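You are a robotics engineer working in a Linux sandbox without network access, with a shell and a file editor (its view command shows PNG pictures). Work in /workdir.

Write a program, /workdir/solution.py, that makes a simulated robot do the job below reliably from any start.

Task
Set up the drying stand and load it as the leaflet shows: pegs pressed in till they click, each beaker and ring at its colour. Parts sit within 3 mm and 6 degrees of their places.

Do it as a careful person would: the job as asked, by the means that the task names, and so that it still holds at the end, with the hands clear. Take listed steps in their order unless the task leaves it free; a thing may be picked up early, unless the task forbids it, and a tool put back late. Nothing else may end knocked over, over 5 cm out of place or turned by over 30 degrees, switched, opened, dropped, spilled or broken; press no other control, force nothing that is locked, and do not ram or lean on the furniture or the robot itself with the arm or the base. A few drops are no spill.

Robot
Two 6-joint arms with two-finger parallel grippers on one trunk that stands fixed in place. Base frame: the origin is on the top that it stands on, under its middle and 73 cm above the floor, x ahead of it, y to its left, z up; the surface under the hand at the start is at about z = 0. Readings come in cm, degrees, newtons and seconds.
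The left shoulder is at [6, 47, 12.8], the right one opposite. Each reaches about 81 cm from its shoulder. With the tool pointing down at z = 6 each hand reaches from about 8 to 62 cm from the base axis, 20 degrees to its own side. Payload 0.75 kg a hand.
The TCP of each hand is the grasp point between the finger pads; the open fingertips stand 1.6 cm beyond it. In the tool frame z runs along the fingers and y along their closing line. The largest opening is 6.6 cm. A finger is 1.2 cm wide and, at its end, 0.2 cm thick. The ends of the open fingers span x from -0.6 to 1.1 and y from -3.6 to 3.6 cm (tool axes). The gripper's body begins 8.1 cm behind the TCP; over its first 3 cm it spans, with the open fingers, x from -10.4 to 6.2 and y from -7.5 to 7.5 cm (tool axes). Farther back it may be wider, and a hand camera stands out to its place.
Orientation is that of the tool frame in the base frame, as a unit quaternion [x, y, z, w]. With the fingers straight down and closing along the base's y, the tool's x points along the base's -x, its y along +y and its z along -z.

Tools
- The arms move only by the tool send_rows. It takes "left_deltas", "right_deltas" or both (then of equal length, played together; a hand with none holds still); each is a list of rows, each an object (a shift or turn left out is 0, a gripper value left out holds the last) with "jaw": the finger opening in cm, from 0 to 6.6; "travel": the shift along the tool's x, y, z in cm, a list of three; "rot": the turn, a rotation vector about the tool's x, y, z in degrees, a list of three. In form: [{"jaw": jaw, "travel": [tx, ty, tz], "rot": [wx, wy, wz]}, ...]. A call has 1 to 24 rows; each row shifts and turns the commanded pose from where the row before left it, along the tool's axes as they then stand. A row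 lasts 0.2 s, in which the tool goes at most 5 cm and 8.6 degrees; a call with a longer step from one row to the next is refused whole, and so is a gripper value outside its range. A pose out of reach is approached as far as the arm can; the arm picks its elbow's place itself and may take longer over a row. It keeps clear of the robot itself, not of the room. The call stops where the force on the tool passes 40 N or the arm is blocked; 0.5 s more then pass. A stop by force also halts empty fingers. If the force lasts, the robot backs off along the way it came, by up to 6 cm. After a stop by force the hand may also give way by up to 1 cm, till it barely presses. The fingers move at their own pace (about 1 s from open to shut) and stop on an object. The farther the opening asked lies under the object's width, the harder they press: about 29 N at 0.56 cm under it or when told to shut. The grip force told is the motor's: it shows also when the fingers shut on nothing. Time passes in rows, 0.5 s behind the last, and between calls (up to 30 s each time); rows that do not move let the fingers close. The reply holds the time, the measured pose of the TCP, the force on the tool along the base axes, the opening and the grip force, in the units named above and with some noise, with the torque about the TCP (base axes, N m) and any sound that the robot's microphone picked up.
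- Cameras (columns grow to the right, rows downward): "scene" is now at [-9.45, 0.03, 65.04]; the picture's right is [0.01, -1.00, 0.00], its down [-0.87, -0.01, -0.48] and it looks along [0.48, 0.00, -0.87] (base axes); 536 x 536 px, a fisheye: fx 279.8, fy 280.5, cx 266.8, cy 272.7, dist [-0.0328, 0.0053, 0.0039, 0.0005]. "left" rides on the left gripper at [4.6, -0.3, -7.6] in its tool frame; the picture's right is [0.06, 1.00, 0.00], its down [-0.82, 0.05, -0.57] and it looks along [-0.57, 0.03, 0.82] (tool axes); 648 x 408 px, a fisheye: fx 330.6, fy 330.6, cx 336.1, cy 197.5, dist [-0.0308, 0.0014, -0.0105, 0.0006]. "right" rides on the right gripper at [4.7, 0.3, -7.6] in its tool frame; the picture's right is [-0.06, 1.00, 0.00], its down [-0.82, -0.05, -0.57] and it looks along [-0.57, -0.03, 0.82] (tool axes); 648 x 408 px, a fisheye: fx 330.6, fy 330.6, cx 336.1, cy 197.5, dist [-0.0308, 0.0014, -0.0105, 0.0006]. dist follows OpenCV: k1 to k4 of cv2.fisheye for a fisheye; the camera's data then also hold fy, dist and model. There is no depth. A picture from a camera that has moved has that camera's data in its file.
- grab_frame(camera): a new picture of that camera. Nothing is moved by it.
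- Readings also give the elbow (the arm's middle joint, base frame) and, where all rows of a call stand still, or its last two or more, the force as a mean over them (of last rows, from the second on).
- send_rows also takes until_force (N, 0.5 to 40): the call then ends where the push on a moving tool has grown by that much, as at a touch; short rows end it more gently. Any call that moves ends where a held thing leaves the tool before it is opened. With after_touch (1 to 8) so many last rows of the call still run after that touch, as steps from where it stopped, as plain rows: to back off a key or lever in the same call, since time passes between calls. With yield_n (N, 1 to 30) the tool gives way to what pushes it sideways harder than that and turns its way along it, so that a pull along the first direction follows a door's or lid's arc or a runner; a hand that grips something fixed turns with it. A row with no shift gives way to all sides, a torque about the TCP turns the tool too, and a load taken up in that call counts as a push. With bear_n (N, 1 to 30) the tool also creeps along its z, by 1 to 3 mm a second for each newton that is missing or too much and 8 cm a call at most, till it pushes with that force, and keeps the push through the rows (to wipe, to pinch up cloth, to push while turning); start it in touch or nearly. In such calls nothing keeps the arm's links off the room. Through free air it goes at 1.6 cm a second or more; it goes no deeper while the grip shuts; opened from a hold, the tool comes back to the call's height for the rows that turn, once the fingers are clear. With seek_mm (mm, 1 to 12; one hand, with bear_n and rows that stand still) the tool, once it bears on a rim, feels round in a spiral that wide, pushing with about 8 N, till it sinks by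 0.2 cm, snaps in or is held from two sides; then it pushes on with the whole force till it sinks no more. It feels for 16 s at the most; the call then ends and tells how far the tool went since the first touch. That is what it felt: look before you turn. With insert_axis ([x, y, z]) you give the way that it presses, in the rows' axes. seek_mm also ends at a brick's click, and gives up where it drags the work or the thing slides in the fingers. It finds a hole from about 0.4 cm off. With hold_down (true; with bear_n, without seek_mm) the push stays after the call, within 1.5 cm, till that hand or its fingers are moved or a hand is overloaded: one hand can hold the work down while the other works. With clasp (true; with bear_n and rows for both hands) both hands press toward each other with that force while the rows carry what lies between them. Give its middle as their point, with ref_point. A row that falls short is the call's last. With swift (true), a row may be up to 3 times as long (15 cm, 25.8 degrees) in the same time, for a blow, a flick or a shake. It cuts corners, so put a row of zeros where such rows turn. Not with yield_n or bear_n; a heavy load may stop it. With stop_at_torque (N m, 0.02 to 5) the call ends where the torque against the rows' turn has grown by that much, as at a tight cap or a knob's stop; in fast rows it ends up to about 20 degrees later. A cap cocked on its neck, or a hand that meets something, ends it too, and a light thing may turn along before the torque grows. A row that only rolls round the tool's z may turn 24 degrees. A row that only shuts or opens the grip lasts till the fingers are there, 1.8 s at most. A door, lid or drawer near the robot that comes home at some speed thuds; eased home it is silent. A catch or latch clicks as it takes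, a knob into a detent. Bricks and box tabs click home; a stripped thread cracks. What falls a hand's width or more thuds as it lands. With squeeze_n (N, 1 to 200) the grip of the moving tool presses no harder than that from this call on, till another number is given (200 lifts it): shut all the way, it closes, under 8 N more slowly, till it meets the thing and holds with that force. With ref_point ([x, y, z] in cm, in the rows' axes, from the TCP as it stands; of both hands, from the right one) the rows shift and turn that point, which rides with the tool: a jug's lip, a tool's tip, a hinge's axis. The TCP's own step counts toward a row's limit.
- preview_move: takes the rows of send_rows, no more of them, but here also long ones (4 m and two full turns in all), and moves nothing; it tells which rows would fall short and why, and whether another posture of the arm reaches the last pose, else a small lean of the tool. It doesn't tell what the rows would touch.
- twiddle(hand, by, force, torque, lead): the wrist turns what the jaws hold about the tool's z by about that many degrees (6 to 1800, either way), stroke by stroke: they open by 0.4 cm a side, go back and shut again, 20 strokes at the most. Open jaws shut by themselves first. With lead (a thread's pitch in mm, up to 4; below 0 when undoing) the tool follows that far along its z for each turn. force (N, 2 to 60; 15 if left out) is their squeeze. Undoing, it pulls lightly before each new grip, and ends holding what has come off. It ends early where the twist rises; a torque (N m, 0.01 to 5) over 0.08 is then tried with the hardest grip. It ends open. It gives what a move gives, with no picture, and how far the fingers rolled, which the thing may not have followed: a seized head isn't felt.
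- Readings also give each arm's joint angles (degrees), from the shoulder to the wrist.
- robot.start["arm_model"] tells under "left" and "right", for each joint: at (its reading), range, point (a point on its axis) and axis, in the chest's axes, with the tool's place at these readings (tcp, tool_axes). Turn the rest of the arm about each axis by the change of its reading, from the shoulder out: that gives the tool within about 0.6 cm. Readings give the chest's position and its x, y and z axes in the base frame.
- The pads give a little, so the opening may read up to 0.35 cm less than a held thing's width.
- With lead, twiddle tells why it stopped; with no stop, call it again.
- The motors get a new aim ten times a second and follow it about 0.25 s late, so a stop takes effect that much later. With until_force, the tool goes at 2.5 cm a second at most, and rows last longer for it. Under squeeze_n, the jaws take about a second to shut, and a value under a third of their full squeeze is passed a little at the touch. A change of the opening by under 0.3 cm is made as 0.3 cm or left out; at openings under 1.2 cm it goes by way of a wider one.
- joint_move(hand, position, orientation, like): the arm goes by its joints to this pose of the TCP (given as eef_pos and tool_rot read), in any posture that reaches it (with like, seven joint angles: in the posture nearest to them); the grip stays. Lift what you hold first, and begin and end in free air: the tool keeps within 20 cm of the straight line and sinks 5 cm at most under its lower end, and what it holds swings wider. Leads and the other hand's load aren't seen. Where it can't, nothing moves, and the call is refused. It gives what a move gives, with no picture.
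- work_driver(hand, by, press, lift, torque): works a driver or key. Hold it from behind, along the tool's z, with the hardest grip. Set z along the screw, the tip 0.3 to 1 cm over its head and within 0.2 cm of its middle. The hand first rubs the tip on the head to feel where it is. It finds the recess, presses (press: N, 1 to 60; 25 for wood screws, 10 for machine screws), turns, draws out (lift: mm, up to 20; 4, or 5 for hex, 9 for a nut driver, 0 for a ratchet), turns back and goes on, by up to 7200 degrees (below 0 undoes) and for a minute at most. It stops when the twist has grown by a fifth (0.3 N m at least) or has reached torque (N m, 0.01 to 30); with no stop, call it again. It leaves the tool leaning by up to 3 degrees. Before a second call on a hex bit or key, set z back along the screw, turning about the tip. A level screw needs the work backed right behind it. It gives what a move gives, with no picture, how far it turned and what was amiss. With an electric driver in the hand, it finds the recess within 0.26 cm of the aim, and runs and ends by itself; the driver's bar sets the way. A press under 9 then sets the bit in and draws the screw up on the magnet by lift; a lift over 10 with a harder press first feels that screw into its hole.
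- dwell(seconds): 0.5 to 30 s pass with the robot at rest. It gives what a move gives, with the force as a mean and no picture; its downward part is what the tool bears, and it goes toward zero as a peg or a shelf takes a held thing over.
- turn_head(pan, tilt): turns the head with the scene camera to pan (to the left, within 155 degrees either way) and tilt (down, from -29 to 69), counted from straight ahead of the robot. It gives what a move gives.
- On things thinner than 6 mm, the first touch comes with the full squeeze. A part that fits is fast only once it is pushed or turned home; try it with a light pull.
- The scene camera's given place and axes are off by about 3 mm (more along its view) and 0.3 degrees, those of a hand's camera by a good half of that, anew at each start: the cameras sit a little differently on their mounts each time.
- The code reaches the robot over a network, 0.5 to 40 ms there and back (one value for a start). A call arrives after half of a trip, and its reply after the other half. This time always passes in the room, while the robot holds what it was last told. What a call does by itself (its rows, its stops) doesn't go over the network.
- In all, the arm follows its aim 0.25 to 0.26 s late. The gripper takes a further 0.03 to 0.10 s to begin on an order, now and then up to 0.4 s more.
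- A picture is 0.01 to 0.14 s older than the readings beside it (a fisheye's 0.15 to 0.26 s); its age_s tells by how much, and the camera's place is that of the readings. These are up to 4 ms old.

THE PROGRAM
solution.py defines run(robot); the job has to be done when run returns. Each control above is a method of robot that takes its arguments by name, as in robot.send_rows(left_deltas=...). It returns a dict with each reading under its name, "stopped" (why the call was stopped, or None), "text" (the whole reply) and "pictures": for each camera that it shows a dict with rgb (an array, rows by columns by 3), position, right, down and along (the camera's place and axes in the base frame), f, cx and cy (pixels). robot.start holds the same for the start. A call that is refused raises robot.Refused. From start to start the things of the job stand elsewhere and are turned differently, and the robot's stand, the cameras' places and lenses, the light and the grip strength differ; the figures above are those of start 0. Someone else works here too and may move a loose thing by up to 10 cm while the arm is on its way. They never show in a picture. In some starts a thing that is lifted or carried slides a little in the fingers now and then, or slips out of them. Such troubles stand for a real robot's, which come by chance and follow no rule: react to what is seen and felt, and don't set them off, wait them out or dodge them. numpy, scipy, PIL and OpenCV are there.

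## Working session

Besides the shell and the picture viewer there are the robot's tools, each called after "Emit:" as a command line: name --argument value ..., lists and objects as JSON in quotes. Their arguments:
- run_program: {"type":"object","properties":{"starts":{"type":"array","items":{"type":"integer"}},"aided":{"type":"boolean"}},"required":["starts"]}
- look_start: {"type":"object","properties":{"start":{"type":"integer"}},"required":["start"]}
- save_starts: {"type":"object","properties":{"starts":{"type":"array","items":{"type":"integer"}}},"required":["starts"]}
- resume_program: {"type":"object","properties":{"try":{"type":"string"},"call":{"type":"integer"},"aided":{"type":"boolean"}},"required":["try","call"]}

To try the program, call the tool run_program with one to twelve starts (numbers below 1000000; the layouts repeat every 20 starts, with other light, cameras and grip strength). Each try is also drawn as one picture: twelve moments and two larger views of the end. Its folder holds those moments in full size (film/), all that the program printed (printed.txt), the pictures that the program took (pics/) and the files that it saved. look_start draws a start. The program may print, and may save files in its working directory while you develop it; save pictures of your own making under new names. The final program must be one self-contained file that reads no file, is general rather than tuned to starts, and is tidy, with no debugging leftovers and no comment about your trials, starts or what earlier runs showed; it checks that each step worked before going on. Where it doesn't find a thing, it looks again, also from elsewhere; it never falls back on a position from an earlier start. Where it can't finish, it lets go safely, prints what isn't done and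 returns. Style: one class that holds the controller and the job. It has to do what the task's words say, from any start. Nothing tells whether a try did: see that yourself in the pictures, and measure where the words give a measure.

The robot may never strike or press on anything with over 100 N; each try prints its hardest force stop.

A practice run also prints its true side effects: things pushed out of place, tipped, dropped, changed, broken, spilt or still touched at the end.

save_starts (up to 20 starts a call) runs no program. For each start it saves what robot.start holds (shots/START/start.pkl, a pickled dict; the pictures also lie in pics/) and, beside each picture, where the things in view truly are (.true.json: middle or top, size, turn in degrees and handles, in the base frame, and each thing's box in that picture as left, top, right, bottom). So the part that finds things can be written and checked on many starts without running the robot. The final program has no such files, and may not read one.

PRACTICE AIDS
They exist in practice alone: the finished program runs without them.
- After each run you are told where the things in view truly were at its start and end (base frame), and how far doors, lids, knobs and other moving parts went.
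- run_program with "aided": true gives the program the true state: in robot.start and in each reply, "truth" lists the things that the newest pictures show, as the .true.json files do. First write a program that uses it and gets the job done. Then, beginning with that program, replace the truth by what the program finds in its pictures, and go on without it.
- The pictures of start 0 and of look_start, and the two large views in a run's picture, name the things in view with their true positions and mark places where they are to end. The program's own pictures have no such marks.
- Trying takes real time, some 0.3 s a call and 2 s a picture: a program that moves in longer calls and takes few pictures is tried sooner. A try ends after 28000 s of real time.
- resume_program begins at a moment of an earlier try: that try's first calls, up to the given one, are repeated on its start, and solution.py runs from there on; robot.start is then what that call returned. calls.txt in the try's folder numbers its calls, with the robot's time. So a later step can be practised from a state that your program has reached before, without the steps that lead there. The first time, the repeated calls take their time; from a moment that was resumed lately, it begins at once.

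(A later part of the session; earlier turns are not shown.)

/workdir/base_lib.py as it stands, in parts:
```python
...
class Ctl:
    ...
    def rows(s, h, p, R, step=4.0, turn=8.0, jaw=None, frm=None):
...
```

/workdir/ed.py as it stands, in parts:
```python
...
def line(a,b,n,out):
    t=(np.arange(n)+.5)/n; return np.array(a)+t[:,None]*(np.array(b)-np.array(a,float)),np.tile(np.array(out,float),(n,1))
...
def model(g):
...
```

View /workdir/v/a.png

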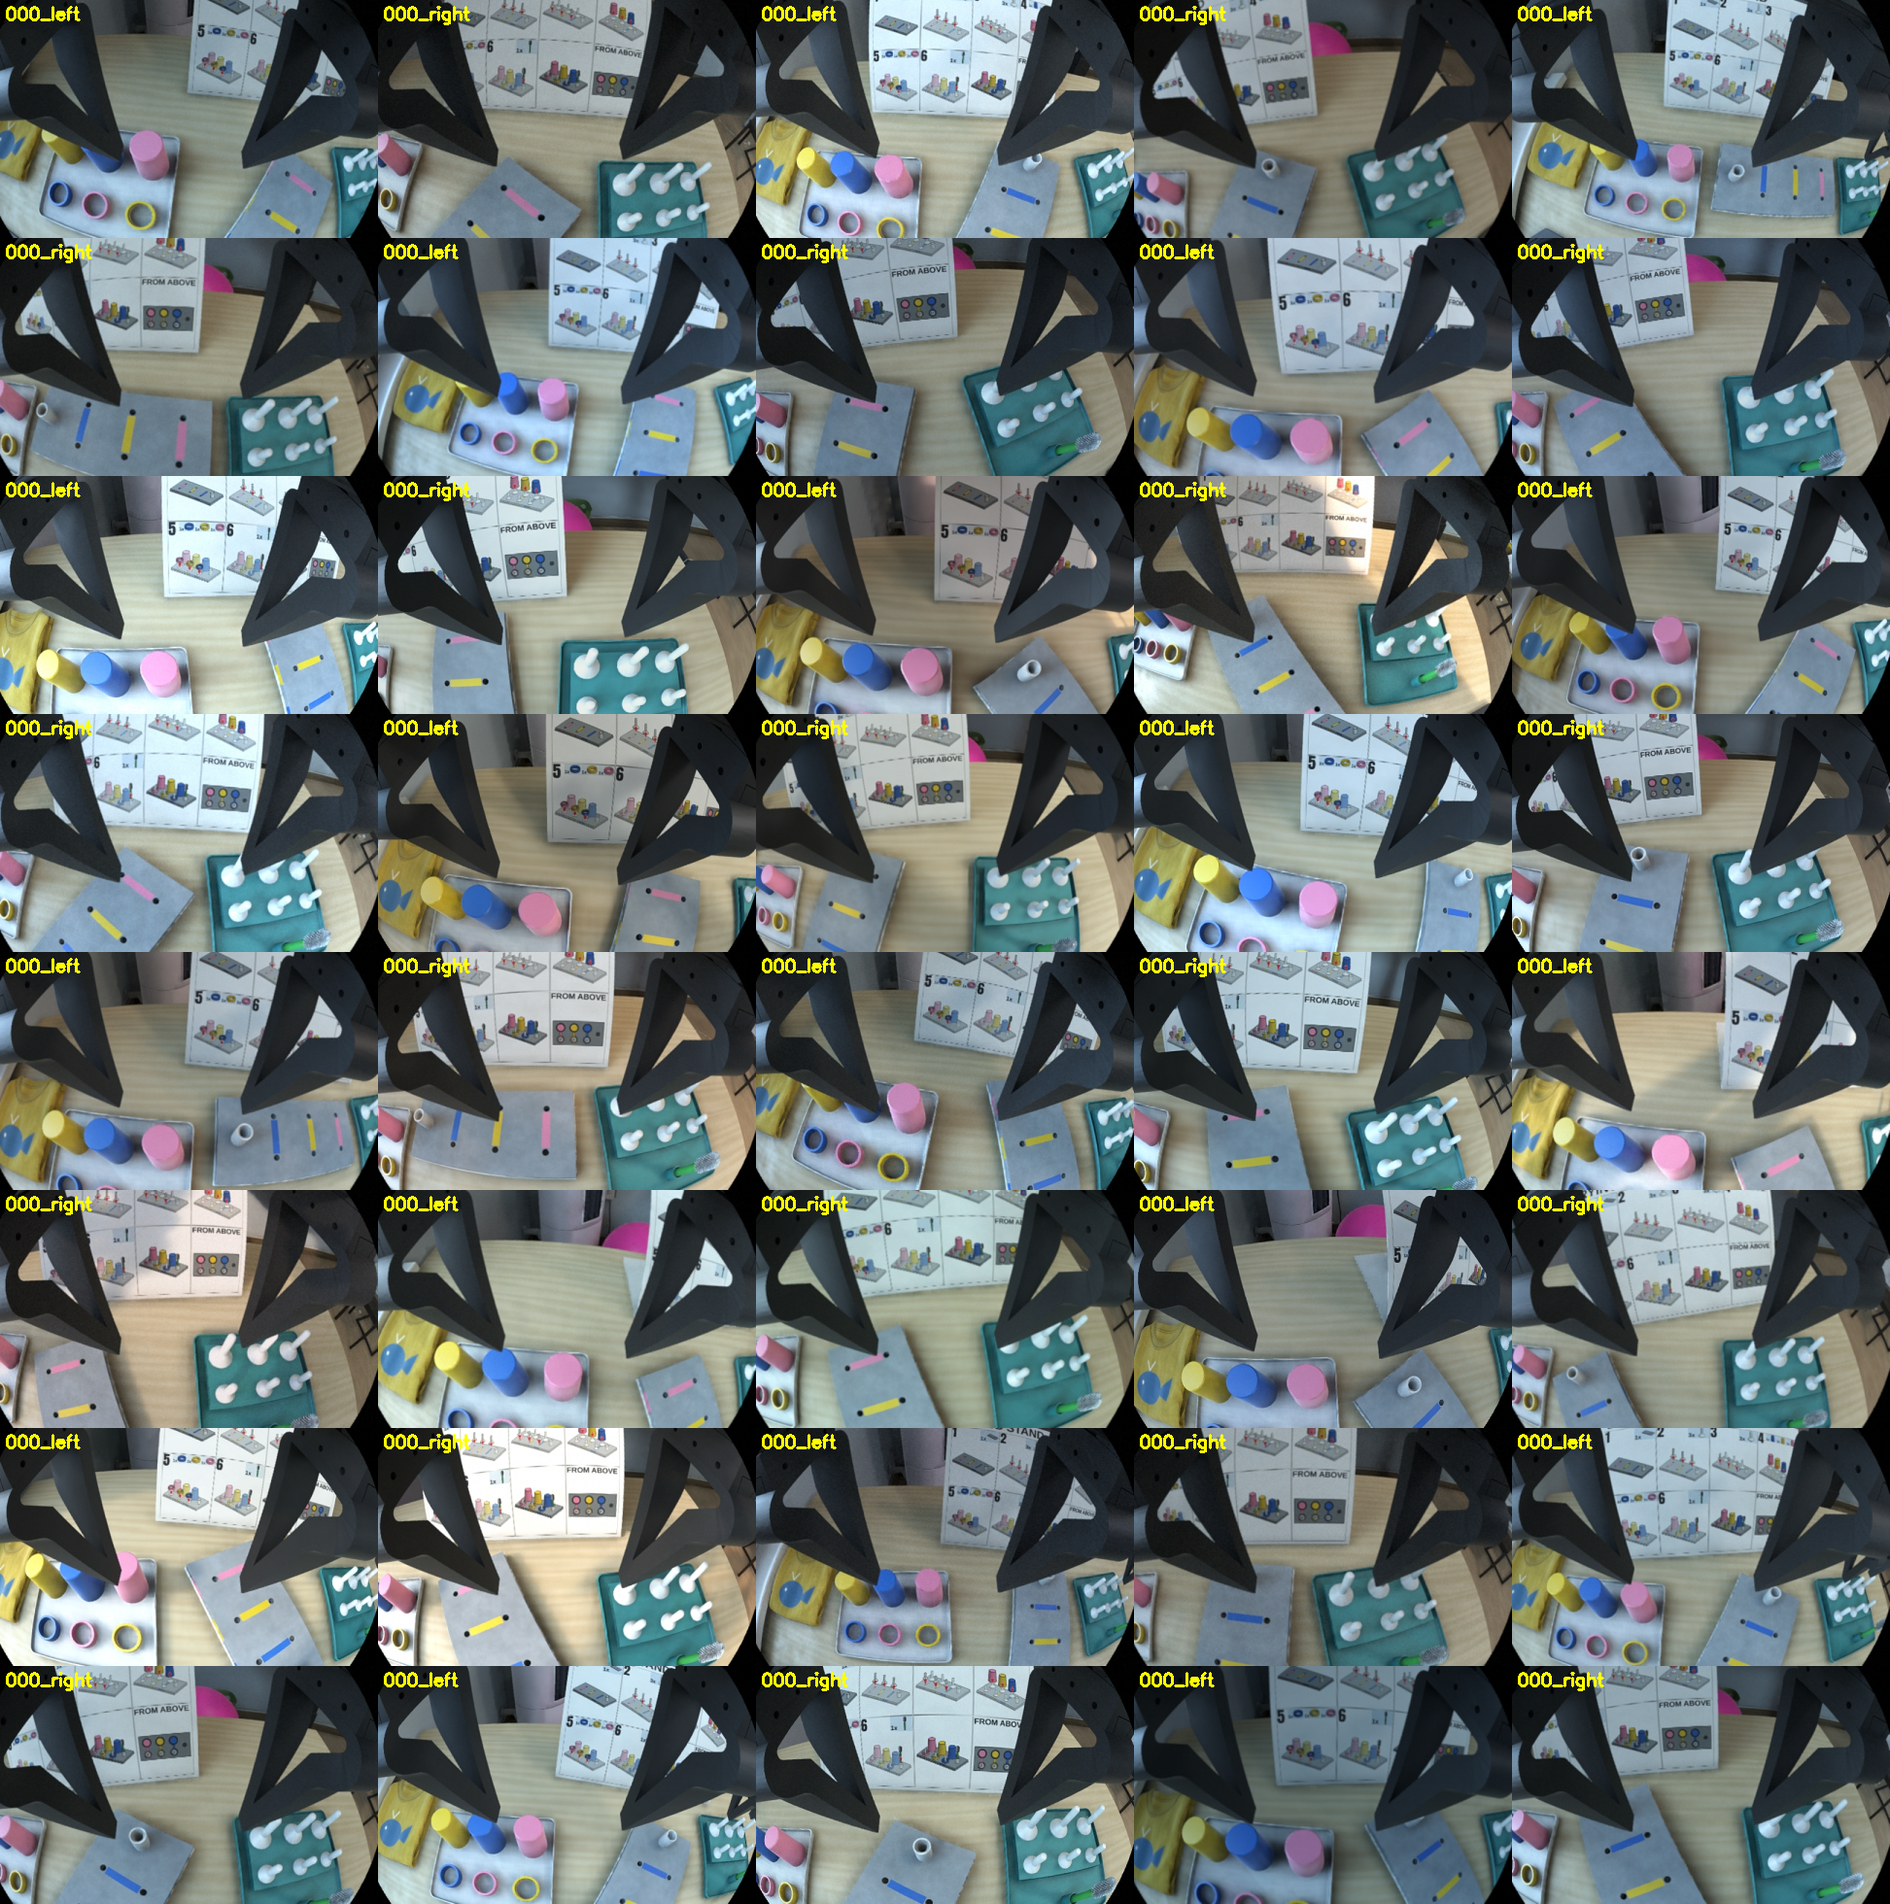

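```bash
mkdir -p /workdir/src && cd /workdir/src && cat > a_head.py <<'E'
"""Sets up the drying stand and loads it as its leaflet shows.

Lengths are in cm, poses are 4 x 4 matrices, angles in radians unless named as degrees.
The scene camera finds things roughly. Each arm is then calibrated on pictures of the empty
stand, and its hand camera measures every part before the grasp, in the fingers and in its place.
"""
from types import SimpleNamespace

import cv2
import numpy as np
from scipy.spatial.transform import Rotation

HANDS = ('left', 'right')
UP = np.array([0.0, 0.0, 1.0])

# The stand, in its own frame: x runs toward the brush cup, y to the left of that.
SLAB_TOP = 2.0
COLUMNS = {'pink': -10.2, 'yellow': -2.6, 'blue': 5.0}
LONG_ROW, SHORT_ROW = 3.2, -3.8
CUP = (11.3, -0.13)

# The parts are solids of revolution: (radius, height over the seat) along the outline.
PROFILES = {
    'long peg': [(0.42, -1.4), (0.42, 0.0), (1.9, 0.0), (1.9, 0.3), (0.6, 1.6), (0.6, 6.1), (0.3, 6.5)],
    'short peg': [(0.42, -1.4), (0.42, 0.0), (1.45, 0.0), (1.45, 0.2), (0.6, 1.1), (0.6, 3.7), (0.3, 4.1)],
    'beaker': [(2.6, 0.0), (2.2, 7.8)],
    'ring': [(2.25, 0.0), (2.25, 1.6)],
    'brush': [(0.58, 0.0), (0.58, 7.9), (1.05, 8.3), (1.05, 12.2)],
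}
RING_BORE = 1.85

# Typical colours (RGB). Only ratios are used, so the light's strength doesn't matter.
COLOURS = {
    'table': (176, 176, 155), 'stone': (120, 138, 154), 'hole': (35, 40, 45), 'tray': (157, 175, 187),
    'white': (182, 200, 210), 'teal': (52, 115, 122), 'green': (55, 146, 88), 'pink': (180, 120, 150),
    'yellow': (170, 165, 52), 'blue': (43, 88, 170), 'plain': None,
}
TONES = list(COLOURS)
LOG_COLOURS = np.log([rgb or (1, 1, 1) for rgb in COLOURS.values()])
PLAIN = TONES.index('plain')

# A finger by cross-sections: (z, least x, greatest x, inner face, outer face); y counts from the pad.
FINGER = np.array([(1.55, -0.25, 0.85, 0.0, 0.2), (0.0, -0.55, 1.15, 0.0, 1.0), (-3.5, -1.4, 2.45, 0.3, 2.5),
                   (-5.5, -1.9, 3.2, 0.5, 2.8), (-7.5, -1.9, 3.2, 0.5, 2.8)])

# Spread of an arm's errors: joint offsets, joint sag, camera mount (shift, turn), base (shift, turn).
ERROR_SPREAD = np.r_[np.radians([3, 3, 3, 4, 3, 4]), np.radians([0.01, 1, 1, 1, 1, 0.01]) / 50,
                     [0.2] * 3, np.radians([0.2] * 3), [0.4] * 3, np.radians([0.4, 0.4, 0.01])]


# ---------------------------------------------------------------- poses

def pose(shift=(0, 0, 0), turn=(0, 0, 0)):
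    """Pose, or a batch of poses, from shifts and rotation vectors."""
    shift, turn = np.broadcast_arrays(np.asarray(shift, float), np.asarray(turn, float))
    T = np.zeros(shift.shape[:-1] + (4, 4))
    T[..., :3, :3] = Rotation.from_rotvec(turn.reshape(-1, 3).copy()).as_matrix().reshape(shift.shape + (3,))
    T[..., :3, 3], T[..., 3, 3] = shift, 1
    return T


def twist(T):
    """Shift and rotation vector of a pose, or of a batch of poses."""
    turn = Rotation.from_matrix(T[..., :3, :3].reshape(-1, 3, 3)).as_rotvec()
    return np.concatenate([T[..., :3, 3], turn.reshape(T.shape[:-2] + (3,))], -1)


def carry(T, points):
    """Points of a frame, in the frame that its pose T is given in."""
    return points @ np.swapaxes(T[..., :3, :3], -1, -2) + T[..., None, :3, 3]


def unit(v):
    return v / np.maximum(np.linalg.norm(v, axis=-1, keepdims=True), 1e-9)


def pose_grid(centre, radius, step, yaws=(0.0,)):
    """Upright poses round a point, at each of the headings."""
    offsets = np.arange(-(radius // step), radius // step + 1) * step
    x, y, yaw = (a.ravel() for a in np.meshgrid(offsets, offsets, yaws))
    inside = np.hypot(x, y) <= radius
    return pose(np.c_[x, y, 0 * x][inside] + centre, np.outer(yaw[inside], UP))


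def heading(T):
    return np.arctan2(T[1, 0], T[0, 0])


# ---------------------------------------------------------------- the arm's chain

def chain(arm, q):
    """Tool pose, joint points and joint axes of the nominal arm, for one set of angles or many."""
    joints = pose(turn=(q - arm.rest)[..., None] * arm.axes)
    joints[..., :3, 3] = arm.points - (joints[..., :3, :3] @ arm.points[..., None])[..., 0]
    for i in range(1, 6):
        joints[..., i, :, :] = joints[..., i - 1, :, :] @ joints[..., i, :, :]
    points = (joints[..., :3, :3] @ arm.points[..., None])[..., 0] + joints[..., :3, 3]
    return joints[..., 5, :, :] @ arm.rest_tool, points, (joints[..., :3, :3] @ arm.axes[..., None])[..., 0]


def true_chain(arm, q, errors=None):
    """As chain, but for the arm as it truly stands at the readings q."""
    errors = arm.errors if errors is None else errors
    tool, points, axes = chain(arm, q)
    load = (tool[..., :3, 3] - 10 * tool[..., :3, 2])[..., None, :]
    levers = (np.cross(load - points, -UP) * axes).sum(-1)
    tool, points, axes = chain(arm, q + errors[..., :6] + errors[..., 6:12] * levers)
    base = pose(arm.points[0] + errors[..., 18:21], errors[..., 21:24]) @ pose(-arm.points[0])
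    return base @ tool, carry(base, points), axes @ np.swapaxes(base[..., :3, :3], -1, -2)


def jacobian(point, points, axes):
    """Shift of a point that rides with the tool, and the tool's turn, per joint."""
    return np.swapaxes(np.concatenate([np.cross(axes, point[..., None, :] - points), axes], -1), -1, -2)


def solve_joints(arm, goals, model=true_chain, seed=None):
    """Joint readings that bring the tool to the goal poses, and whether each is reached."""
    if seed is None:
        away = goals[..., :3, 3] - 20 * goals[..., :3, 2] - arm.points[0]
        q = np.broadcast_to(np.radians([0, 20, 80, 0, 80, 0]), goals.shape[:-2] + (6,)).copy()
        q[..., 0] = np.arctan2(away[..., 1], away[..., 0]) * arm.axes[0, 2]
        roll = np.swapaxes(chain(arm, q)[0], -1, -2)[..., :3, :3] @ goals[..., :3, :3]
        q[..., 5] = np.arctan2(roll[..., 1, 0] - roll[..., 0, 1], roll[..., 0, 0] + roll[..., 1, 1]) * arm.roll_sense
    else:
        q = np.broadcast_to(seed, goals.shape[:-2] + (6,)).copy()
    for _ in range(15):
        tool, points, axes = model(arm, q)
        miss = twist(goals @ np.linalg.inv(tool))
        miss[..., :3] = goals[..., :3, 3] - tool[..., :3, 3]
        reached = np.abs(miss * [1, 1, 1, 20, 20, 20]).max(-1) < 0.003
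        if reached.all():
            break
        step = np.linalg.solve(jacobian(tool[..., :3, 3], points, axes), miss[..., None])[..., 0]
        q += step / np.maximum(1, np.abs(step).max(-1, keepdims=True) / 0.35)
        q[..., 2], q[..., 4] = np.maximum(q[..., 2], np.radians(16)), np.maximum(q[..., 4], np.radians(3))
    return q, reached


# ---------------------------------------------------------------- models of the things

def circle(radius, z, x=0.0, y=0.0, count=36):
    a = np.arange(count) * 2 * np.pi / count
    return np.c_[x + radius * np.cos(a), y + radius * np.sin(a), np.full(count, z)]


def box(xs, ys, zs):
    return np.array([(x, y, z) for x in xs for y in ys for z in zs], float)


def probes(tone, points, sign=1, normals=0.0):
    """Rows of point, normal, tone and sign: where a tone is to be seen (1) or not to be seen (-1)."""
    return np.c_[points, points * 0 + normals, np.tile([TONES.index(tone), sign], (len(points), 1))]


def lattice(xs, ys, z):
    return box(xs, ys, [z])


def make_thing(name, pieces, probe_sets, decks=(), **more):
    """pieces: convex bodies (tone, points), lowest first. decks: level boxes that parts can rest on."""
    return SimpleNamespace(name=name, pieces=[(TONES.index(tone), points) for tone, points in pieces], pose=None,
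                           probes=np.vstack(probe_sets), decks=decks, **{'kind': name, **more})


def make_stand():
    slab = box((-14.5, 14.5), (-7, 7), (0, SLAB_TOP))
    pieces, probe_sets, along = [('stone', slab)], [], np.linspace(SHORT_ROW + 1.2, LONG_ROW - 1.2, 5)
    for colour, x in COLUMNS.items():
        pieces.append((colour, box((x - 0.6, x + 0.6), (SHORT_ROW + 0.6, LONG_ROW - 0.6), [SLAB_TOP])))
        pieces += [('hole', circle(0.47, SLAB_TOP, x, y)) for y in (LONG_ROW, SHORT_ROW)]
        probe_sets += [probes(colour, lattice([x], along, SLAB_TOP)),
                       probes(colour, lattice([x - 1.8, x + 1.8], along[::2], SLAB_TOP), -1)]
    pieces.append(('plain', np.vstack([circle(1.2, z, *CUP) for z in (SLAB_TOP, 5.4)])))
    return make_thing('stand', pieces, probe_sets, [slab])


def make_peg_tray():
    floor, block = box((-10.5, 10.5), (-10.5, 10.5), (0, 0.7)), box((-9.2, 9.2), (-2.7, 8.7), (0, 2.3))
    edge = np.linspace(-9, 9, 7)
    rim = [np.vstack([lattice(edge, [-d, d], 1.0), lattice([-d, d], edge, 1.0)]) for d in (9.7, 11.5)]
    probe_sets = [probes('teal', rim[0]), probes('teal', rim[1], -1),
                  probes('teal', box((-6.5, 0, 6.5), (0, 6), (2.6, 3.6)), -1),
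                  probes('green', box([0], [-7], (5, 6, 7, 8)))]
    return make_thing('peg tray', [('teal', box((-10.5, 10.5), (-10.5, 10.5), (0, 1.4))), ('teal', block)],
                      probe_sets, [floor, block])


def make_part(kind, tone):
    profile = np.array(PROFILES[kind])
    pieces, probe_sets = [], []
    for (r0, z0), (r1, z1) in zip(profile, profile[1:]):
        if z1 == z0:
            continue
        plain = z1 <= 0 or (kind == 'brush' and r1 > profile[0, 0])
        pieces.append(('plain' if plain else tone, np.vstack([circle(r0, z0), circle(r1, z1)])))
        for t in [] if plain else np.linspace(0, 1, int((z1 - z0) / 1.3) + 3)[1:-1]:
            r, z = r0 + t * (r1 - r0), z0 + t * (z1 - z0)
            probe_sets += [probes(tone, circle(max(r - 0.3, 0.1), z, count=int(2 + 4 * r))),
                           probes(tone, circle(r + 0.6, z, count=12), -1, circle(1, 0, count=12))]
    radius, top = profile[-1]
    if kind == 'ring':
        probe_sets += [probes(tone, circle(0.6, 0.8, count=6), -1), probes(tone, circle(radius + 0.8, 0.8, count=12), -1)]
    else:
        for r, z, side in ((radius, top, 1), (profile[:, 0].max(), 0, -1)):
            outward = unit(circle(1, side, count=12))
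            probe_sets.append(probes(tone, circle(r, z, count=12) + 0.7 * outward, -1, outward))
    name = kind if tone in ('white', 'green') else f'{tone} {kind}'
    return make_thing(name, pieces, probe_sets, kind=kind, profile=profile)


def finger_hulls(opening):
    return [np.vstack([box((x0, x1), side * (opening / 2 + np.array([inner, outer])), [z])
                       for z, x0, x1, inner, outer in FINGER[:4]]) for side in (-1, 1)]


# ---------------------------------------------------------------- pictures

def project(view, points):
    """Pixels of points of the base frame, through the view's fisheye."""
    local = (points - view.pose[:3, 3]) @ view.pose[:3, :3]
    off_axis = np.hypot(local[..., 0], local[..., 1])
    angle = np.arctan2(off_axis, local[..., 2])
    bent = angle * np.polyval(np.r_[view.dist[::-1], 1], np.minimum(angle, 1.2) ** 2)
    return view.centre + view.focal * local[..., :2] * (bent / np.maximum(off_axis, 1e-9))[..., None]


def pixel(image, uv, outside=0):
    """Values of an image at pixels."""
    u, v = np.rint(uv[..., 0]).astype(int), np.rint(uv[..., 1]).astype(int)
    inside = (u >= 0) & (v >= 0) & (u < image.shape[1]) & (v < image.shape[0])
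    return np.where(inside, image[v * inside, u * inside], outside)


def outline(view, points):
    """Points along the outline of a convex body, about five pixels apart, with pixels and outward normals."""
    rays = unit(points - view.pose[:3, 3])
    middle = unit(rays.mean(0))
    across = unit(np.cross(view.pose[:3, 1], middle))
    flat = rays @ np.c_[across, np.cross(middle, across)] / np.maximum(rays @ middle, 1e-3)[:, None]
    corners = cv2.convexHull((flat * 1000).astype(np.float32), returnPoints=False)[:, 0]
    corners = np.r_[corners, corners[0]]
    way = np.r_[0, np.cumsum(np.linalg.norm(np.diff(rays[corners], axis=0), axis=1))] * view.focal[0]
    count = max(12, int(way[-1] / 5))
    at = (np.arange(count)[:, None] + [0.5, 0.4, 0.6]) * way[-1] / count
    spots = np.stack([np.interp(at, way, column) for column in points[corners].T], -1)
    uv = project(view, spots)
    tangent = unit(uv[:, 2] - uv[:, 1])
    return spots[:, 0], uv[:, 0], np.c_[tangent[:, 1], -tangent[:, 0]]


def fill(image, uv, value):
    cv2.fillPoly(image, [np.rint(uv * 8).astype(np.int32)], value, shift=3)
    return image


def paint(view, thing, T, tones):
    """Paints a thing's tones into an image; returns its outlines as (tone, points, pixels, normals)."""
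    behind = tones.copy()
    lines = [(tone, *outline(view, carry(T, points))) for tone, points in thing.pieces]
    for tone, _, uv, _ in lines:
        fill(tones, uv, tone)
    if thing.kind == 'ring':
        rims = [outline(view, carry(T, circle(RING_BORE, z))) for z in thing.profile[:, 1]]
        bore = np.logical_and(*(fill(np.zeros_like(tones), uv, 1) for _, uv, _ in rims))
        tones[bore] = behind[bore]
        lines += [(lines[0][0], points, uv, -normals) for points, uv, normals in rims]
    return lines


def find_edges(image, uv, normals, contrast, reach):
    """Offset along each normal of the best edge of the expected contrast, and its strength (1: as expected)."""
    steps = np.arange(-reach - 2, reach + 2.01, 0.5)
    lines = uv[:, None] + steps[:, None] * normals[:, None]
    profile = sum(cv2.remap(image, (lines + side * normals[:, None, ::-1] * [-1, 1]).astype(np.float32), None,
                            cv2.INTER_LINEAR, borderMode=cv2.BORDER_REPLICATE) for side in (-1, 0, 1)) / 3
    level = (profile / (profile.mean(1, keepdims=True) + 8) * contrast[:, None]).sum(2)
    drop = (level[:, :-6] + level[:, 1:-5] + level[:, 2:-4] - level[:, 4:-2] - level[:, 5:-1] - level[:, 6:]) / 3
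    steps = steps[3:-3]
    best = np.argmax((drop * np.exp(-0.5 * (steps / (reach + 1)) ** 2))[:, 1:-1], 1) + 1
    before, peak, after = (drop[np.arange(len(best)), best + k] for k in (-1, 0, 1))
    fraction = np.clip(0.5 * (before - after) / np.minimum(before - 2 * peak + after, -1e-6), -1, 1)
    return steps[best] + 0.5 * fraction, peak


def visible_outline(view, thing, T, backdrop, hidden):
    """The thing's edges that can be seen: points, pixels, normals and the colour contrast across each."""
    tones = backdrop.copy()
    lines = paint(view, thing, T, tones)
    own = np.concatenate([np.full(len(points), tone) for tone, points, _, _ in lines])
    points, uv, normals = (np.vstack([line[k] for line in lines]) for k in (1, 2, 3))
    inner, outer = (pixel(tones, uv + side * 1.6 * normals, PLAIN) for side in (-1, 1))
    change = LOG_COLOURS[inner] - LOG_COLOURS[outer]
    weights = change - 0.8 * change.mean(1, keepdims=True)
    size = (weights * change).sum(1)
    keep = (inner == own) & (inner != PLAIN) & (outer != PLAIN) & (size > 0.02) & ~pixel(hidden, uv, True)
    return points[keep], uv[keep], normals[keep], weights[keep] / size[keep, None]


def fit_pose(view, thing, start, spread, backdrop, hidden, reaches):
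    """Moves a thing's model onto the picture's edges; spread is the start's doubt in the thing's own axes.

    Gives the pose, the share of the outline that lies on edges, the count of those points and the
    information that the picture holds on the pose."""
    T, prior = start, np.diag(1 / np.square(spread))
    fit = SimpleNamespace(pose=start, share=0.0, count=0, information=np.zeros((6, 6)))
    for reach in reaches:
        points, uv, normals, contrast = visible_outline(view, thing, T, backdrop, hidden)
        if len(points) < 8:
            break
        offsets, strength = find_edges(view.image, uv, normals, contrast, reach)
        nudges = T @ pose(1e-3 * np.eye(6, 3), 1e-3 * np.eye(6, 3, -3)) @ np.linalg.inv(T)
        J = ((project(view, carry(nudges, points)) - uv) * normals).sum(-1).T / 1e-3
        strayed, step = twist(np.linalg.inv(start) @ T), np.zeros(6)
        for scale in np.geomspace(reach, max(0.6, reach / 5), 5):
            weights = np.clip(strength / 0.3 - 0.3, 0, 1) / (1 + ((offsets - J @ step) / scale) ** 2) / 1.5 ** 2
            information = J.T @ (J * weights[:, None])
            step = np.linalg.solve(information + prior, J.T @ (weights * offsets) - prior @ strayed)
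        T = T @ pose(step[:3], step[3:])
        good = (np.abs(offsets - J @ step) < 1.5) & (strength > 0.15)
        fit = SimpleNamespace(pose=T, share=good.mean(), count=int(good.sum()), information=information)
    return fit


def tone_map(view, tone):
    """How well each pixel's colour matches a tone, from 0 to 1."""
    if tone not in view.maps:
        logs = np.log(cv2.GaussianBlur(view.image, (0, 0), 0.7) + 10)
        hue, wanted = ((c[..., 0] - c[..., 1] + 0.1) + 1j * (c[..., 1] - c[..., 2] + 0.03)
                       for c in (logs, np.log(np.exp(LOG_COLOURS[tone]) + 10)))
        ratio = hue / wanted
        view.maps[tone] = np.clip(np.abs(ratio) / 0.25 - 1, 0, 1) * np.clip(2.5 - np.abs(np.angle(ratio)) / 0.22, 0, 1)
    return view.maps[tone]


def score_poses(view, rows, poses, hidden):
    """Share of the probes that see their tone where it belongs, less the share that see it elsewhere."""
    points = carry(poses, rows[:, :3])
    uv = project(view, points)
    facing = (unit(points - view.pose[:3, 3]) * (rows[:, 3:6] @ np.swapaxes(poses[:, :3, :3], 1, 2))).sum(-1)
    weights = np.clip(1.5 - np.abs(facing) / 0.3, 0, 1)
    seen = np.zeros(weights.shape)
    for tone in np.unique(rows[:, 6]).astype(int):
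        seen[:, rows[:, 6] == tone] = pixel(tone_map(view, tone), uv[:, rows[:, 6] == tone])
    seen = np.where(pixel(hidden, uv, True), 0.25, seen)
    return sum(sign * (seen * weights)[:, rows[:, 7] == sign].sum(1)
               / np.maximum(weights[:, rows[:, 7] == sign].sum(1), 1e-6) for sign in (1, -1))


def best_poses(view, thing, poses, hidden, count=1):
    """The poses at which a thing's colours match the picture best, no two alike, with their scores."""
    inside = thing.probes[thing.probes[:, 7] > 0]
    rough = score_poses(view, inside[::max(1, len(inside) // 8)], poses, hidden)
    poses = poses[np.argsort(-rough)[:6000]]
    scores, found = score_poses(view, thing.probes, poses, hidden), []
    while len(found) < count and scores.max() > -1:
        best = np.argmax(scores)
        found.append((poses[best], scores[best]))
        scores[np.linalg.norm(poses[:, :3] - poses[best, :3], axis=(1, 2)) < 1.2] = -1
    return found
E
cat > ../dv.py <<'E'
"""dev helpers for offline tests"""
import sys, pickle, glob, json, os, time
import numpy as np, cv2
from an import loadlog, frames
np.set_printoptions(precision=2, suppress=True, linewidth=190)
import types
def load():
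    m=types.ModuleType('sol'); src=''.join(open(f).read() for f in sorted(glob.glob('/workdir/src/[a-y]_*.py')))
    open('/workdir/v/sol.py','w').write(src)
    exec(compile(src,'/workdir/v/sol.py','exec'),m.__dict__); return m
S=load()
def mkview(p):
    T=np.eye(4); u,_,v=np.linalg.svd(np.array([p['right'],p['down'],p['along']],float).T); T[:3,:3]=u@v; T[:3,3]=p['position']
    return types.SimpleNamespace(image=p['rgb'].astype(np.float32),pose=T,focal=np.array([p['f'],p['fy']]),centre=np.array([p['cx'],p['cy']]),dist=np.array(p['dist']),maps={})
def draw(view,items,sc=2,crop=None):
    im=cv2.resize((255*(np.clip(view.image,0,255)/255)**.8).astype(np.uint8)[:,:,::-1],None,fx=sc,fy=sc,interpolation=cv2.INTER_CUBIC)
    for uv,col in items:
        for u,v in uv: cv2.circle(im,(int((u+.5)*sc*8-4),int((v+.5)*sc*8-4)),8,col,-1,cv2.LINE_AA,3)
    if crop is not None:
        x0,y0,x1,y1=(np.array(crop)*sc).astype(int); im=im[max(0,y0):y1,max(0,x0):x1]
    return im
def sheet(ims,cols,out='v/a.png'):
    H=max(i.shape[0] for i in ims); W=max(i.shape[1] for i in ims)
    ims=[cv2.copyMakeBorder(i,0,H-i.shape[0],0,W-i.shape[1],0) for i in ims]
    while len(ims)%cols: ims.append(ims[0]*0)
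    cv2.imwrite(out,np.vstack([np.hstack(ims[i:i+cols]) for i in range(0,len(ims),cols)]))
E
cd .. && cat > t11.py <<'E'
from dv import *
ims=[]
for i in range(20):
    st=pickle.load(open(f'shots/{i}/start.pkl','rb')); T=json.load(open(glob.glob(f'shots/{i}/pics/*scene.true.json')[0]))['things']; tr={t['name']:t for t in T}
    v=mkview(st['pictures']['scene']); hid=np.zeros(v.image.shape[:2],bool); back=np.zeros(hid.shape,np.uint8); t0=time.time(); items=[]
    out='%2d'%i
    stand=S.make_stand(); (P,sc),=S.best_poses(v,stand,S.pose_grid((32,0,0),20,.9,np.radians(np.arange(0,360,5))),hid)
    f=S.fit_pose(v,stand,P,[1,1,.01,.001,.001,.1],back,hid,(4,2,2)); t=tr['stone drying stand base']
    out+=' stand %.2f %.2f %s %.1f'%(sc,f.share,f.pose[:2,3]-t['centre'][:2],(np.degrees(S.heading(f.pose))-t['yaw']+180)%360-180); items.append((S.visible_outline(v,stand,f.pose,back,hid)[1],(0,0,255)))
    tray=S.make_peg_tray(); (P,sc),=S.best_poses(v,tray,S.pose_grid((32,-27,0),18,1,np.radians(np.arange(0,360,6))),hid)
    f=S.fit_pose(v,tray,P,[1,1,.01,.001,.001,.1],back,hid,(4,2,2)); t=tr['teal peg tray']
    out+=' tray %.2f %.2f %s %.1f |'%(sc,f.share,f.pose[:2,3]-t['centre'][:2],(np.degrees(S.heading(f.pose))-t['yaw']+180)%360-180); items.append((S.visible_outline(v,tray,f.pose,back,hid)[1],(0,0,255)))
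    G=S.pose_grid((32,15,.7),36,.4)
    for kind in ('beaker','ring'):
        for c in S.COLUMNS:
            p=S.make_part(kind,c); r=S.best_poses(v,p,G,hid,12); P,sc=r[0]; t=tr[c+' beaker'+(' ring' if kind=='ring' else '')]
            second=max([s for Q,s in r if np.linalg.norm(Q[:2,3]-P[:2,3])>3]+[0])
            out+=' %.2f/%.2f %.1f'%(sc,second,np.linalg.norm(P[:2,3]-t['centre'][:2])); items.append((S.visible_outline(v,p,P,back,hid)[1],(255,0,255)))
    print(out,'%.1fs'%(time.time()-t0))
    c=S.project(v,np.array([32,0,0.])); ims.append(draw(v,items,3,(c[0]-160,c[1]-75,c[0]+160,c[1]+75)))
sheet([ims[i] for i in (0,2,6,10,15,19)],2)
E
python3 t11.py
```

```text
 0 stand 0.99 0.99 [-0.04 -0.42] -0.7 tray 0.87 0.90 [ 0.12 -0.48] -0.1 | 0.91/0.63 0.4 0.97/0.56 0.4 0.96/0.53 0.6 0.98/0.56 0.5 0.76/0.58 0.5 0.98/0.60 0.5 1.5s
 1 stand 1.00 0.98 [0.53 0.29] -0.5 tray 0.94 0.92 [ 0.55 -0.13] -0.5 | 0.93/0.56 0.7 0.92/0.53 0.5 0.97/0.73 0.5 0.97/0.55 1.1 0.85/0.60 0.9 1.00/0.59 1.1 1.3s
 2 stand 0.98 0.94 [0.99 0.41] 0.4 tray 0.83 0.94 [0.93 0.06] -0.1 | 0.80/0.52 1.9 0.81/0.49 0.8 0.94/0.53 0.8 0.98/0.51 1.1 0.72/0.60 1.1 0.95/0.60 1.4 1.3s
 3 stand 0.78 0.94 [-0.19  0.73] 0.3 tray 0.86 0.90 [0.05 0.73] -0.3 | 0.93/0.59 1.0 0.74/0.56 1.0 0.89/0.51 1.0 0.61/0.60 14.1 0.63/0.62 17.5 0.96/0.53 0.8 1.4s
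 4 stand 1.00 0.98 [0.18 0.47] 0.1 tray 0.85 0.90 [0.43 0.39] 0.2 | 0.90/0.56 0.5 0.92/0.51 0.5 0.97/0.56 1.0 0.91/0.56 0.5 0.91/0.57 0.3 0.90/0.62 0.4 1.4s
 5 stand 0.94 0.97 [ 0.49 -0.06] 0.4 tray 0.90 0.90 [ 0.67 -0.16] 0.3 | 0.93/0.70 1.1 0.83/0.55 0.1 0.96/0.50 0.2 0.96/0.58 0.6 0.59/0.59 0.4 0.86/0.61 0.4 1.4s
 6 stand 0.93 0.99 [-0.13  0.36] -0.1 tray 0.84 0.90 [0.05 0.18] 0.1 | 0.79/0.56 0.6 0.78/0.67 1.0 0.96/0.55 0.8 0.92/0.56 0.8 0.97/0.60 0.4 0.94/0.60 0.8 1.3s
 7 stand 0.91 1.00 [0.33 0.93] 0.7 tray 0.89 0.88 [0.73 0.79] 0.4 | 0.94/0.61 1.0 0.91/0.50 1.0 0.98/0.71 1.0 0.96/0.53 1.0 0.90/0.59 1.0 1.00/0.58 1.0 1.3s
 8 stand 1.00 1.00 [ 0.63 -0.13] 0.4 tray 0.90 0.94 [ 0.9  -0.39] -0.2 | 0.81/0.56 0.3 0.73/0.46 0.3 0.98/0.56 0.3 0.94/0.56 0.4 0.97/0.59 0.4 0.92/0.64 0.2 1.4s
 9 stand 0.95 0.95 [0.37 0.03] 0.4 tray 0.92 0.88 [ 0.59 -0.15] -0.2 | 0.87/0.57 0.2 0.89/0.50 0.3 0.97/0.58 0.2 0.98/0.52 0.5 0.70/0.57 0.5 0.96/0.62 0.5 1.4s
10 stand 1.00 0.96 [ 0.26 -0.25] 0.1 tray 0.91 0.92 [ 0.43 -0.54] 0.1 | 0.89/0.63 0.3 0.73/0.50 1.1 0.98/0.63 0.1 0.95/0.54 0.4 0.89/0.59 0.4 0.98/0.61 0.4 1.4s
11 stand 0.89 0.93 [-1.05  0.51] 0.8 tray 0.83 0.69 [-0.62  0.62] -0.5 | 0.96/0.55 1.0 0.94/0.51 1.0 0.94/0.57 1.7 0.96/0.59 1.0 0.90/0.59 1.0 0.97/0.58 1.0 1.5s
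12 stand 0.99 0.90 [-0.17  0.32] 0.0 tray 0.85 0.90 [0.04 0.11] -0.3 | 0.79/0.58 0.8 0.88/0.50 0.8 0.85/0.45 0.8 0.99/0.51 0.5 0.63/0.58 0.5 0.94/0.65 0.6 1.4s
13 stand 1.00 1.00 [ 0.55 -0.01] 0.2 tray 0.94 0.88 [0.74 0.04] -0.0 | 0.96/0.52 0.5 0.91/0.60 0.3 0.98/0.52 0.2 0.94/0.57 0.6 0.78/0.60 0.5 0.95/0.59 0.3 1.4s
14 stand 0.98 0.97 [ 0.13 -0.35] -0.5 tray 0.92 0.90 [ 0.37 -0.63] 0.0 | 0.89/0.67 0.4 0.81/0.56 0.9 0.97/0.58 0.5 0.98/0.53 0.1 0.82/0.60 0.1 0.99/0.60 0.1 1.3s
15 stand 0.90 0.96 [ 0.42 -0.03] 0.1 tray 0.86 0.90 [ 0.32 -0.29] -0.7 | 0.90/0.60 0.6 0.87/0.54 0.9 0.75/0.50 0.3 0.95/0.55 0.8 0.83/0.61 0.7 0.74/0.63 0.5 1.4s
16 stand 0.93 0.97 [0.59 0.15] -0.5 tray 0.91 0.92 [ 0.68 -0.08] 0.2 | 0.92/0.61 0.0 0.88/0.59 0.0 0.98/0.62 0.7 0.96/0.55 0.7 0.91/0.60 0.5 0.93/0.63 0.9 1.4s
17 stand 0.96 0.99 [0.43 0.63] 0.6 tray 0.93 0.90 [0.78 0.31] 0.1 | 0.86/0.60 0.7 0.79/0.49 1.2 0.98/0.52 1.2 0.99/0.55 0.8 0.85/0.59 0.8 0.96/0.62 1.2 1.4s
18 stand 0.98 0.99 [1.35 0.24] 0.5 tray 0.94 0.98 [ 1.71 -0.2 ] -0.3 | 0.95/0.58 1.8 0.96/0.54 1.1 0.97/0.53 1.4 0.99/0.53 1.3 0.72/0.61 1.3 0.96/0.58 1.5 1.3s
19 stand 0.95 1.00 [-0.28 -0.1 ] -0.2 tray 0.89 0.90 [-0.23 -0.16] -0.2 | 0.86/0.53 0.5 0.89/0.56 0.3 0.94/0.51 0.3 0.99/0.52 0.2 0.75/0.60 0.2 0.98/0.58 0.2 1.3s
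```

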